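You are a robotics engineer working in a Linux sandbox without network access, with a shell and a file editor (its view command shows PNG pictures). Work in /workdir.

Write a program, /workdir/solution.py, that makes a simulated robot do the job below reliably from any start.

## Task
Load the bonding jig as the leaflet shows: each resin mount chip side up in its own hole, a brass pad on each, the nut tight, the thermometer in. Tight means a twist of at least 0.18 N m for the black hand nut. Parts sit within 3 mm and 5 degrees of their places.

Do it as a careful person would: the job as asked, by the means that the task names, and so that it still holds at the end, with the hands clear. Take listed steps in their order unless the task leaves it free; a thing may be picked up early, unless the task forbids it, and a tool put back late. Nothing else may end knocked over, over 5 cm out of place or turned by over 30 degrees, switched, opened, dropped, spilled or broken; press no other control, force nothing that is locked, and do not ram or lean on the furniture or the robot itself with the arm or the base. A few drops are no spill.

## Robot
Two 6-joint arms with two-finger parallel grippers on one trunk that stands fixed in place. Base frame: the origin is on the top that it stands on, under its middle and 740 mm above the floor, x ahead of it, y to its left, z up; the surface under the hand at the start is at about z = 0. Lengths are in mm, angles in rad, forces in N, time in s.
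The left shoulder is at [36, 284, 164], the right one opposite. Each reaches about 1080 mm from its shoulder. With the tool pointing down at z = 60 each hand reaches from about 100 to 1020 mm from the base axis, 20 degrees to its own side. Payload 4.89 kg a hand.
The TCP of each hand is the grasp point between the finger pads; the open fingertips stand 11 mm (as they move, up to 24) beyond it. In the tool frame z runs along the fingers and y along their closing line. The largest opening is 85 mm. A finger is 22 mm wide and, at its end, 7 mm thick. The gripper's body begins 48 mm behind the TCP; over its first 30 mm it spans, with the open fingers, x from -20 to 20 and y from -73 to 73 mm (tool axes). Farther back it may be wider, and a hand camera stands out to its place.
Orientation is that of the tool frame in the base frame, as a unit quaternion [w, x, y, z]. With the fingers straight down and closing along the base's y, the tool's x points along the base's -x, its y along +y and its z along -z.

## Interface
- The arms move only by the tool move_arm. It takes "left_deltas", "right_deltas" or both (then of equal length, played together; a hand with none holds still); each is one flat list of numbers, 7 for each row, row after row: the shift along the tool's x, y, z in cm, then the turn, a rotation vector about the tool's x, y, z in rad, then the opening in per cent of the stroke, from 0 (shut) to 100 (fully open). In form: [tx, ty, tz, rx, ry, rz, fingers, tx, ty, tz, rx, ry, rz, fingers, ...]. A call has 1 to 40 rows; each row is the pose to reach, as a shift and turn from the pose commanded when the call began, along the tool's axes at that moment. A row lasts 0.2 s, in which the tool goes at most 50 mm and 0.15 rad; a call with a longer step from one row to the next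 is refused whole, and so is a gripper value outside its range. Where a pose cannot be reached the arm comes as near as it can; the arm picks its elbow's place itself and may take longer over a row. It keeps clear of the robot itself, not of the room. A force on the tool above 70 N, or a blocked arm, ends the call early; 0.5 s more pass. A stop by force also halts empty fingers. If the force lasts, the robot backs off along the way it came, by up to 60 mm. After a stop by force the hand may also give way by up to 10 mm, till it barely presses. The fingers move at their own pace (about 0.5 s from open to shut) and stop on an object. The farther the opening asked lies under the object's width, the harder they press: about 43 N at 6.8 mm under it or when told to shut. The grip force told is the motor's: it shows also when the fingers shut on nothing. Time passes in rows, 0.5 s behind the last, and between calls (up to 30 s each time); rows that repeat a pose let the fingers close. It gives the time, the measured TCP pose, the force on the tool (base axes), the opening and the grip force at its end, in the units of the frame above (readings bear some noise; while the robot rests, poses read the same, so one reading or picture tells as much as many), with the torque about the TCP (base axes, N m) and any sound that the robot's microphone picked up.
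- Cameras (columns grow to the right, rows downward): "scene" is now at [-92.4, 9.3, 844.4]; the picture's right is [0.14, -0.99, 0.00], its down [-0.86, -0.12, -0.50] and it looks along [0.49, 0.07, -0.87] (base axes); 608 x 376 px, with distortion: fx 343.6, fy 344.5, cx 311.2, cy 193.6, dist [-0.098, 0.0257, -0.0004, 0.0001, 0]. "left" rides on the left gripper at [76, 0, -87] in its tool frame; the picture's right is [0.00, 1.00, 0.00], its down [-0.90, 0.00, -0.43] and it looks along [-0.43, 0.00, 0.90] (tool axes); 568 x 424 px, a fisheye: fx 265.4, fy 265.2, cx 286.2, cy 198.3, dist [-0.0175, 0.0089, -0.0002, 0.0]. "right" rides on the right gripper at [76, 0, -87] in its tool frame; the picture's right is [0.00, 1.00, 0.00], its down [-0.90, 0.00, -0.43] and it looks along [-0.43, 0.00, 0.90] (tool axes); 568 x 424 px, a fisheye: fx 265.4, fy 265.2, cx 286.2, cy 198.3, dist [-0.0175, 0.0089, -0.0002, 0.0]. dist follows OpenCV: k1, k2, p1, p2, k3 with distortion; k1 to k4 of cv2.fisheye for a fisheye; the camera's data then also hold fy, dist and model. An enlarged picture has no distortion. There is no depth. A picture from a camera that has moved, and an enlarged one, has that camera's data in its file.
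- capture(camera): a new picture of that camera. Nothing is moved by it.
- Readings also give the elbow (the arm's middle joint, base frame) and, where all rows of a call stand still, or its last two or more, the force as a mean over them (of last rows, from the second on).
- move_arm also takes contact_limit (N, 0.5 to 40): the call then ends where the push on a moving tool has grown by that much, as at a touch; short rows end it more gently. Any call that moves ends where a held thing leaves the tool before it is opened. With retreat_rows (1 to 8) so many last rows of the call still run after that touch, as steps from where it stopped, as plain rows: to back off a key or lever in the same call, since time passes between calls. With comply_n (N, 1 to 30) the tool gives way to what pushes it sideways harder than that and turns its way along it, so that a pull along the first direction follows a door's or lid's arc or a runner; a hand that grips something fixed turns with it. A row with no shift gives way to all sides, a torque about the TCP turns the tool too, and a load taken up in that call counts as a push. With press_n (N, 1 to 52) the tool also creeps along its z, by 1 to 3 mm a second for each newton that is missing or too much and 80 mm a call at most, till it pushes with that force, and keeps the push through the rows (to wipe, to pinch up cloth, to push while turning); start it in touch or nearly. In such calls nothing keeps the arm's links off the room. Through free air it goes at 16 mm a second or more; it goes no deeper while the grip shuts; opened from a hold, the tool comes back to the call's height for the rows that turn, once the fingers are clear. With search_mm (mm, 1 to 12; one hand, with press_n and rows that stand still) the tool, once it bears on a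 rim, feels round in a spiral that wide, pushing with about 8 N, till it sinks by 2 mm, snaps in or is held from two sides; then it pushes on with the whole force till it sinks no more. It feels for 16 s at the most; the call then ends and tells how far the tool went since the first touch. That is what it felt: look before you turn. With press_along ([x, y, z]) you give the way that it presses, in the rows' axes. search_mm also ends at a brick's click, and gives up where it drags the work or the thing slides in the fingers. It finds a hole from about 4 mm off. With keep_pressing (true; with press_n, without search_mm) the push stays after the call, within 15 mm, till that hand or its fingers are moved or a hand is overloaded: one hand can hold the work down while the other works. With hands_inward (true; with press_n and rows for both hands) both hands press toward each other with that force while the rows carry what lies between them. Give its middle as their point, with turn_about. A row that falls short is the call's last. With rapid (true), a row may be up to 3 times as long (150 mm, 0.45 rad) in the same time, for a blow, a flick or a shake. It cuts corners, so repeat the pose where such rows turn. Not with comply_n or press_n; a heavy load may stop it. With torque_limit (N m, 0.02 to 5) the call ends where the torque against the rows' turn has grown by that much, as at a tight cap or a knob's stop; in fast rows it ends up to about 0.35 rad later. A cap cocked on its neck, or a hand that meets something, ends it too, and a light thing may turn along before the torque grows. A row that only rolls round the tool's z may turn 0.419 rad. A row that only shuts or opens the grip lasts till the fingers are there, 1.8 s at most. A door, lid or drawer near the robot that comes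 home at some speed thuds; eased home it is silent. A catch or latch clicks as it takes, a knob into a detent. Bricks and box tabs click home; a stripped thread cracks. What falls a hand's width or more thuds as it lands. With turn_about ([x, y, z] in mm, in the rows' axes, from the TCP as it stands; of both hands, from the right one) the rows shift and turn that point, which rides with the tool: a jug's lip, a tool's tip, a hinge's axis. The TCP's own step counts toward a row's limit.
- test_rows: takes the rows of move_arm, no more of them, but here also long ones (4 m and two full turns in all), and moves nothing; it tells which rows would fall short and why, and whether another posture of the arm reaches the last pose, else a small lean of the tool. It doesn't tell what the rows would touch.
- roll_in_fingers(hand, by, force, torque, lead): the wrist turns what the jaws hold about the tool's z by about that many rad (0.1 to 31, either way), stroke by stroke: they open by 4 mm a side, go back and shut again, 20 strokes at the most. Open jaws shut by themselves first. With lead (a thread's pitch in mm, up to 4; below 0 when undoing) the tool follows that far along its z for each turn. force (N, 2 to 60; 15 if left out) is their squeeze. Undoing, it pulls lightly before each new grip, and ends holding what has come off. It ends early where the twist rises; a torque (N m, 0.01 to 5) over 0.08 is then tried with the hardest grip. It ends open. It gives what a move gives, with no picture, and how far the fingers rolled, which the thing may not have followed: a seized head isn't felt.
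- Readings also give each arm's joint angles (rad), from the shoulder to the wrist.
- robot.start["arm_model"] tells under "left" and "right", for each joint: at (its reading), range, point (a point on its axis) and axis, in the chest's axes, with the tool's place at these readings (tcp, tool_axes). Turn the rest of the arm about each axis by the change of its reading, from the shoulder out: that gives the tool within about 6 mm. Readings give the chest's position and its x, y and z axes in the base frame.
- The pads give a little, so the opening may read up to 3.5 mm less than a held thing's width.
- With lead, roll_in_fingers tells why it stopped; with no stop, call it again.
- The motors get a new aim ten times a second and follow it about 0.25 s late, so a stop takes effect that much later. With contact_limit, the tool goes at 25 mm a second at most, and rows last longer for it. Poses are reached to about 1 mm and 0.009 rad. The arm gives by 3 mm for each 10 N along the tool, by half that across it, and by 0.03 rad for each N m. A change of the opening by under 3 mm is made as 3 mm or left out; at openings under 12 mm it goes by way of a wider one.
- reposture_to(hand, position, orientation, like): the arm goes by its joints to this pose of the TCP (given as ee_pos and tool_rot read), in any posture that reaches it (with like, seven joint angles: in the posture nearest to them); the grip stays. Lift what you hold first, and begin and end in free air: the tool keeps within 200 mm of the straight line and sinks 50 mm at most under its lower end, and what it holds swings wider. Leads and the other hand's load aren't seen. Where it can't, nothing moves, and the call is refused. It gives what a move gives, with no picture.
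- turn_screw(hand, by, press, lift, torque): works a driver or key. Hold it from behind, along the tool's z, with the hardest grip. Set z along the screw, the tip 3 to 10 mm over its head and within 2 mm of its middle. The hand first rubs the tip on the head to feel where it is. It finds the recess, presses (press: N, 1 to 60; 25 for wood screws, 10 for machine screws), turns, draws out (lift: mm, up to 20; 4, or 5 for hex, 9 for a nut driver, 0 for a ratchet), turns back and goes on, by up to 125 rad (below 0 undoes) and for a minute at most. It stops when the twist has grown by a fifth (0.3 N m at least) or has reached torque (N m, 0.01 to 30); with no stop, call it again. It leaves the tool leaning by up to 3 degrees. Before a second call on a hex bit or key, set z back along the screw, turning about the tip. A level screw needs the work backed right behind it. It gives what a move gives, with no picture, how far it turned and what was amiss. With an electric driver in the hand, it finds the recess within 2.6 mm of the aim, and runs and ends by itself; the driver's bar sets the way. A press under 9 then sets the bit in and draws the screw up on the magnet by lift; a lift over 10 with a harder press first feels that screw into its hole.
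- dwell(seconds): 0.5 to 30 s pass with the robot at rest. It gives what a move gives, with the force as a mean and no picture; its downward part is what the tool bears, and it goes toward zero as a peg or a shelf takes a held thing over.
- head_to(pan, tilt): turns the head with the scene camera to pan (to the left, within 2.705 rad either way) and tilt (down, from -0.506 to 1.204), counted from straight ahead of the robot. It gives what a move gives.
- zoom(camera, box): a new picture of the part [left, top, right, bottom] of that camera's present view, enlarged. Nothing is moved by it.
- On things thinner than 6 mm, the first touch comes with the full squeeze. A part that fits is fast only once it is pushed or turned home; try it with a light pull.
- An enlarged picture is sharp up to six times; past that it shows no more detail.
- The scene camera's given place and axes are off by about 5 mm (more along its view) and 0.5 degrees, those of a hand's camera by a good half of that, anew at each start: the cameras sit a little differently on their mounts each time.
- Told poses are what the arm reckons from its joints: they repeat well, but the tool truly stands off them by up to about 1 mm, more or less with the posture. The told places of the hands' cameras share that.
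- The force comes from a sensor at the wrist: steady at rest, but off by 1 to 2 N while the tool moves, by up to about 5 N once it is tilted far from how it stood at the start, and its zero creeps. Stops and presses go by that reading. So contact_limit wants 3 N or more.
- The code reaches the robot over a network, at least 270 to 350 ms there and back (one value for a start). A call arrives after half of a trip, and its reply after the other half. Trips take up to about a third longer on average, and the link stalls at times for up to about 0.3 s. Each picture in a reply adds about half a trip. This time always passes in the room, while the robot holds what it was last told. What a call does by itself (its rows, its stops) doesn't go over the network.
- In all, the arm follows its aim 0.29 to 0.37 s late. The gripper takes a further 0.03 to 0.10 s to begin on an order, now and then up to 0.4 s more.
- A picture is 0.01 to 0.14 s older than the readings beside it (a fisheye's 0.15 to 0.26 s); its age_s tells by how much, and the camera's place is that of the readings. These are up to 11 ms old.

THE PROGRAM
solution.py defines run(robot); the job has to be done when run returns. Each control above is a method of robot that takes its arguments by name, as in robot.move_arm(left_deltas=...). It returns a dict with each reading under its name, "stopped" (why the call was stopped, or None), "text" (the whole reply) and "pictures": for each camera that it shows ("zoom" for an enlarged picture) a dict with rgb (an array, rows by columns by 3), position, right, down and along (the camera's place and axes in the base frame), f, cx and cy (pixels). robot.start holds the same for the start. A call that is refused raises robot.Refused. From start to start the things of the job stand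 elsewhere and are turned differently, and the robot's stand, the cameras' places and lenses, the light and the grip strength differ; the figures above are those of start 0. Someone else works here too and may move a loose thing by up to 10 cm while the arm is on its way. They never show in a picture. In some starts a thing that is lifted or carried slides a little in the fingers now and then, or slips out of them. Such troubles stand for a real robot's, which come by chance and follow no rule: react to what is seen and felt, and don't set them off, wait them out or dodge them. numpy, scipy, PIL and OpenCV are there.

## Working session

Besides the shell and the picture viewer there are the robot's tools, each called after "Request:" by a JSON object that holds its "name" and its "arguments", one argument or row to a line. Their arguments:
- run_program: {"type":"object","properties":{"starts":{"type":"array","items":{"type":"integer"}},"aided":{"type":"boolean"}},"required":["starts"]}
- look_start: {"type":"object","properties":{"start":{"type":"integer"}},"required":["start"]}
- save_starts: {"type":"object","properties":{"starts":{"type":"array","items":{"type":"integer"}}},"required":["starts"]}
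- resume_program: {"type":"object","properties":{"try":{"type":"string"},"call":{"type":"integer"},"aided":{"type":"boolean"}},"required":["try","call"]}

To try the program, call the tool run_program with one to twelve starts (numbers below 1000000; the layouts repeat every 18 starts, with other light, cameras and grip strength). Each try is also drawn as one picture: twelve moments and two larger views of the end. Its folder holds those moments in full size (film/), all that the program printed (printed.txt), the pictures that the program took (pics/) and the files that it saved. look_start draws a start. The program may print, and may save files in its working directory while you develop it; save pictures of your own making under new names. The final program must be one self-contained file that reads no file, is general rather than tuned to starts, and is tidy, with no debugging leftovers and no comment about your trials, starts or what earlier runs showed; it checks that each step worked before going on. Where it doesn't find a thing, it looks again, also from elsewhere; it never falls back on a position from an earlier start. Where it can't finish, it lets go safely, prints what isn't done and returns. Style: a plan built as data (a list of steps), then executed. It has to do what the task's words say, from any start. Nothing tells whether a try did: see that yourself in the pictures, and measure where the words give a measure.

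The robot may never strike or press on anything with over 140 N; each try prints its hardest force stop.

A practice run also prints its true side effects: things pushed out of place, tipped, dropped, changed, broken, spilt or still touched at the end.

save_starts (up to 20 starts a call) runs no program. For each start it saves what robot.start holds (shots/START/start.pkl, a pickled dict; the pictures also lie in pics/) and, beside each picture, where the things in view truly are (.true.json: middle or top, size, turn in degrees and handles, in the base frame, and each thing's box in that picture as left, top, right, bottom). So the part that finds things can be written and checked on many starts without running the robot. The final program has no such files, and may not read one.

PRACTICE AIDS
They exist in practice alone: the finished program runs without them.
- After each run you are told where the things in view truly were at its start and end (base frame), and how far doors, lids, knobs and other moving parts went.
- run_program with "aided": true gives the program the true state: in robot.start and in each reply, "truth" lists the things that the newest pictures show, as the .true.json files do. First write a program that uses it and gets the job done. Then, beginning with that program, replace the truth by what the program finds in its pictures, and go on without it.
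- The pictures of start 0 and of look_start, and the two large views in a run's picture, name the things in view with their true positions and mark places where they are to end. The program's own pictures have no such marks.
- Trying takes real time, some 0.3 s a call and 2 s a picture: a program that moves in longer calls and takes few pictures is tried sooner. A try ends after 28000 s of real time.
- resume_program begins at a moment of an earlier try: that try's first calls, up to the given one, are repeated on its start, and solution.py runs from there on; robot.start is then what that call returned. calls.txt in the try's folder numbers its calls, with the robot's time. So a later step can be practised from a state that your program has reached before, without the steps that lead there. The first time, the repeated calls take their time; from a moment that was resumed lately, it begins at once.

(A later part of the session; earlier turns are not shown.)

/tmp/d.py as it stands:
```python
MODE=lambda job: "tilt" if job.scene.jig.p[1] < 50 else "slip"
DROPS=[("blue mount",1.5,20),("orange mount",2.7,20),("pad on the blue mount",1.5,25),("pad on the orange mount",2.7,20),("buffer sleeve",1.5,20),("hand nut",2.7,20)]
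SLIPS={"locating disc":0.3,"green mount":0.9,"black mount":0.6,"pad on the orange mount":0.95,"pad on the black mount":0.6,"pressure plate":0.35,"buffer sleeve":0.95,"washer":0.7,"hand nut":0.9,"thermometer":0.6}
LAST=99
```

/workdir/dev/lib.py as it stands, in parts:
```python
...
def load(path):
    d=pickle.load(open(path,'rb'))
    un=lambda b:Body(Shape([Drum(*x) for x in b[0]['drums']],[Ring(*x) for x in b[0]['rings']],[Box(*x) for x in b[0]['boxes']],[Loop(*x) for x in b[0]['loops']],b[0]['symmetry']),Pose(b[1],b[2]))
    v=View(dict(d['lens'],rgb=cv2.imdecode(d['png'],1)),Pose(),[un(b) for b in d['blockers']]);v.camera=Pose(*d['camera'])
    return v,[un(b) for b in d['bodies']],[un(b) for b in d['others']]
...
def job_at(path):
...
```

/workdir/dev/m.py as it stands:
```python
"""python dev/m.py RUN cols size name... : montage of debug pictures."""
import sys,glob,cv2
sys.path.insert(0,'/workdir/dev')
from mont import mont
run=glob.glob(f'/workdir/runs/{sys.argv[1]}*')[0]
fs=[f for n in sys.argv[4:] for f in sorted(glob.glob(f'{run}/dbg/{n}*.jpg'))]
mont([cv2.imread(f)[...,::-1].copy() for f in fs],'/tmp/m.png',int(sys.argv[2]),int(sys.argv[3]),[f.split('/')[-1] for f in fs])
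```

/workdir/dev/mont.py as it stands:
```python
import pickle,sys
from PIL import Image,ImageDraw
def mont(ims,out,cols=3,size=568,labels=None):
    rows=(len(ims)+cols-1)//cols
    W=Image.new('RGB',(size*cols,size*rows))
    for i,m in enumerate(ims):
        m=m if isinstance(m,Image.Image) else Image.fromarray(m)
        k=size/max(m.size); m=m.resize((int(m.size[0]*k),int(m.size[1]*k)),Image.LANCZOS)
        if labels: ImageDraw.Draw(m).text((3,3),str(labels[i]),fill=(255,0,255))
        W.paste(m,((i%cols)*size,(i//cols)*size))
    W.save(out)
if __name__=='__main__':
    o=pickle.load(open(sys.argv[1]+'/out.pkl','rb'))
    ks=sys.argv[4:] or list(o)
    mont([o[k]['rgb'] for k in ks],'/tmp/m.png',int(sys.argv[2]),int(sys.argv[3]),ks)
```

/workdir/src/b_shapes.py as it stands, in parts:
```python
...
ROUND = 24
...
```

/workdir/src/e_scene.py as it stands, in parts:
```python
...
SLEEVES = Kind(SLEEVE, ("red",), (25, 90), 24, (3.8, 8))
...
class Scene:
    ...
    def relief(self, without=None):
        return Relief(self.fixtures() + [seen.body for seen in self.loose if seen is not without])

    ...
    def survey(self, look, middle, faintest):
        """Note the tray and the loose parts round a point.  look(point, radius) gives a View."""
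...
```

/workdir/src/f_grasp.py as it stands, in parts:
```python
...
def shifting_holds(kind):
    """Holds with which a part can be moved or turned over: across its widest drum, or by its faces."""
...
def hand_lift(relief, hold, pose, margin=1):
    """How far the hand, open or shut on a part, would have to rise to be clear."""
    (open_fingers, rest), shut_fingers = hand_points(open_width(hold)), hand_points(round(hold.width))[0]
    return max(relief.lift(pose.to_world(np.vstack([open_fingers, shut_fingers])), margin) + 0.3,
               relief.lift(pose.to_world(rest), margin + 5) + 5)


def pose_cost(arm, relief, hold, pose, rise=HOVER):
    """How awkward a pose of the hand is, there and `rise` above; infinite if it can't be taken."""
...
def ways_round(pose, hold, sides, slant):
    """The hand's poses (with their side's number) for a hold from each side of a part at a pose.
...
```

Request:
{"name": "run_program", "arguments": {
  "starts": [30,32]
}}

```text
start 30: the program ran to its end; ended at 1414 s after 596 calls; force stops 0; side effects: none; picture: runs/019_start30/film.png
truly, at the start (base frame, mm): bonding jig base middle [340.0, -30.0, 58.0], turned -90.0 degrees; white locating disc middle [403.0, 276.0, 21.0], turned -6.0 degrees; red resin mount middle [237.0, 220.0, 18.0], turned -90.0 degrees; black resin mount middle [288.0, 265.0, 18.0], turned 9.0 degrees; yellow resin mount middle [237.0, 145.0, 18.0], turned -90.0 degrees; green resin mount middle [300.0, 145.0, 18.0], turned -90.0 degrees; orange resin mount middle [300.0, 220.0, 18.0], turned -90.0 degrees; blue resin mount middle [214.0, 269.0, 18.0], turned 54.0 degrees; brass pressure pad middle [304.0, -205.0, 23.0], turned -90.0 degrees; brass pressure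 pad middle [304.0, -280.0, 23.0], turned -90.0 degrees; brass pressure pad middle [308.0, -338.0, 23.0], turned -9.0 degrees; brass pressure pad middle [236.0, -205.0, 23.0], turned -90.0 degrees; brass pressure pad middle [224.0, -277.0, 23.0], turned -69.0 degrees; brass pressure pad middle [242.0, -390.0, 23.0], turned -39.0 degrees; pressure plate middle [415.0, -218.0, 19.0], turned -90.0 degrees; red buffer sleeve middle [357.0, -394.0, 16.0], turned 117.0 degrees
truly, at the end (base frame, mm): bonding jig base middle [338.0, -28.0, 58.0], turned -90.0 degrees; white locating disc middle [337.0, -28.0, 34.0], turned -91.0 degrees; red resin mount middle [337.0, -76.0, 31.0], turned -118.0 degrees; black resin mount middle [379.0, -52.0, 31.0], turned -23.0 degrees; yellow resin mount middle [379.0, -5.0, 31.0], turned -72.0 degrees; green resin mount middle [338.0, 19.0, 31.0], turned -121.0 degrees; orange resin mount middle [296.0, -4.0, 31.0], turned -134.0 degrees; blue resin mount middle [296.0, -52.0, 31.0], turned -161.0 degrees; brass pressure pad middle [338.0, -75.0, 52.0], turned -79.0 degrees; brass pressure pad middle [296.0, -3.0, 52.0], turned -91.0 degrees; brass pressure pad middle [379.0, -5.0, 52.0], turned 4.0 degrees; brass pressure pad middle [296.0, -52.0, 52.0], turned -92.0 degrees; brass pressure pad middle [338.0, 20.0, 52.0], turned 5.0 degrees; brass pressure pad middle [379.0, -52.0, 52.0], turned -27.0 degrees; pressure plate middle [338.0, -27.0, 61.0], turned -91.0 degrees; red buffer sleeve middle [338.0, -28.0, 80.0], turned 8.0 degrees
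While trying to place the pad on the black mount: the fingers did not get hold of it
While trying to place the pressure plate: it slipped out of the fingers
left: []

start 32: the program ran to its end; ended at 2471 s after 1044 calls; force stops 0; side effects: none; picture: runs/019_start32/film.png
truly, at the start (base frame, mm): bonding jig base middle [340.0, 120.0, 58.0], turned -90.0 degrees; white locating disc middle [405.0, 405.0, 21.0], turned -90.0 degrees; red resin mount middle [212.0, 374.0, 18.0], turned 82.0 degrees; black resin mount middle [283.0, 517.0, 16.0], turned -94.0 degrees; yellow resin mount middle [237.0, 295.0, 18.0], turned -90.0 degrees; green resin mount middle [300.0, 295.0, 18.0], turned -90.0 degrees; orange resin mount middle [300.0, 370.0, 18.0], turned -90.0 degrees; blue resin mount middle [214.0, 470.0, 18.0], turned -57.0 degrees; brass pressure pad middle [304.0, -55.0, 23.0], turned -90.0 degrees; brass pressure pad middle [304.0, -130.0, 23.0], turned -90.0 degrees; brass pressure pad middle [304.0, -205.0, 23.0], turned -90.0 degrees; brass pressure pad middle [236.0, -55.0, 23.0], turned -90.0 degrees; brass pressure pad middle [221.0, -135.0, 23.0], turned 129.0 degrees; brass pressure pad middle [232.0, -235.0, 23.0], turned -144.0 degrees; pressure plate middle [415.0, -68.0, 19.0], turned -90.0 degrees; red buffer sleeve middle [386.0, -163.0, 16.0], turned -99.0 degrees
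truly, at the end (base frame, mm): bonding jig base middle [340.0, 120.0, 58.0], turned -90.0 degrees; white locating disc middle [339.0, 119.0, 34.0], turned -90.0 degrees; red resin mount middle [339.0, 72.0, 31.0], turned 95.0 degrees; black resin mount middle [381.0, 95.0, 31.0], turned -79.0 degrees; yellow resin mount middle [381.0, 143.0, 31.0], turned 166.0 degrees; green resin mount middle [339.0, 167.0, 31.0], turned -168.0 degrees; orange resin mount middle [298.0, 143.0, 31.0], turned -176.0 degrees; blue resin mount middle [298.0, 95.0, 31.0], turned -150.0 degrees; brass pressure pad middle [298.0, 95.0, 52.0], turned -91.0 degrees; brass pressure pad middle [340.0, 71.0, 52.0], turned 123.0 degrees; brass pressure pad middle [339.0, 167.0, 52.0], turned -92.0 degrees; brass pressure pad middle [381.0, 144.0, 52.0], turned -61.0 degrees; brass pressure pad middle [298.0, 143.0, 52.0], turned 128.0 degrees; brass pressure pad middle [381.0, 95.0, 52.0], turned -147.0 degrees; pressure plate middle [340.0, 120.0, 61.0], turned -90.0 degrees; red buffer sleeve middle [328.0, 23.0, 12.0], turned -18.0 degrees
While trying to place the locating disc: let go on purpose
While trying to place the green mount: let go on purpose
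While trying to place the black mount: let go on purpose
While trying to place the pad on the orange mount: let go on purpose
While trying to place the pad on the black mount: let go on purpose
While trying to place the pressure plate: let go on purpose
While trying to place the buffer sleeve: let go on purpose
While trying to place the buffer sleeve: there is no way to take hold of it
While trying to place the buffer sleeve: there is no way to take hold of it
While trying to place the buffer sleeve: there is no way to take hold of it
While trying to place the buffer sleeve: there is no way to take hold of it
While trying to place the buffer sleeve: there is no way to take hold of it
While trying to place the buffer sleeve: there is no way to take hold of it
While trying to place the buffer sleeve: there is no way to take hold of it
While trying to place the buffer sleeve: there is no way to take hold of it
While trying to place the buffer sleeve: there is no way to take hold of it
left: ['place the buffer sleeve', 'place the washer', 'place the hand nut', 'tighten the hand nut', 'place the thermometer']
```

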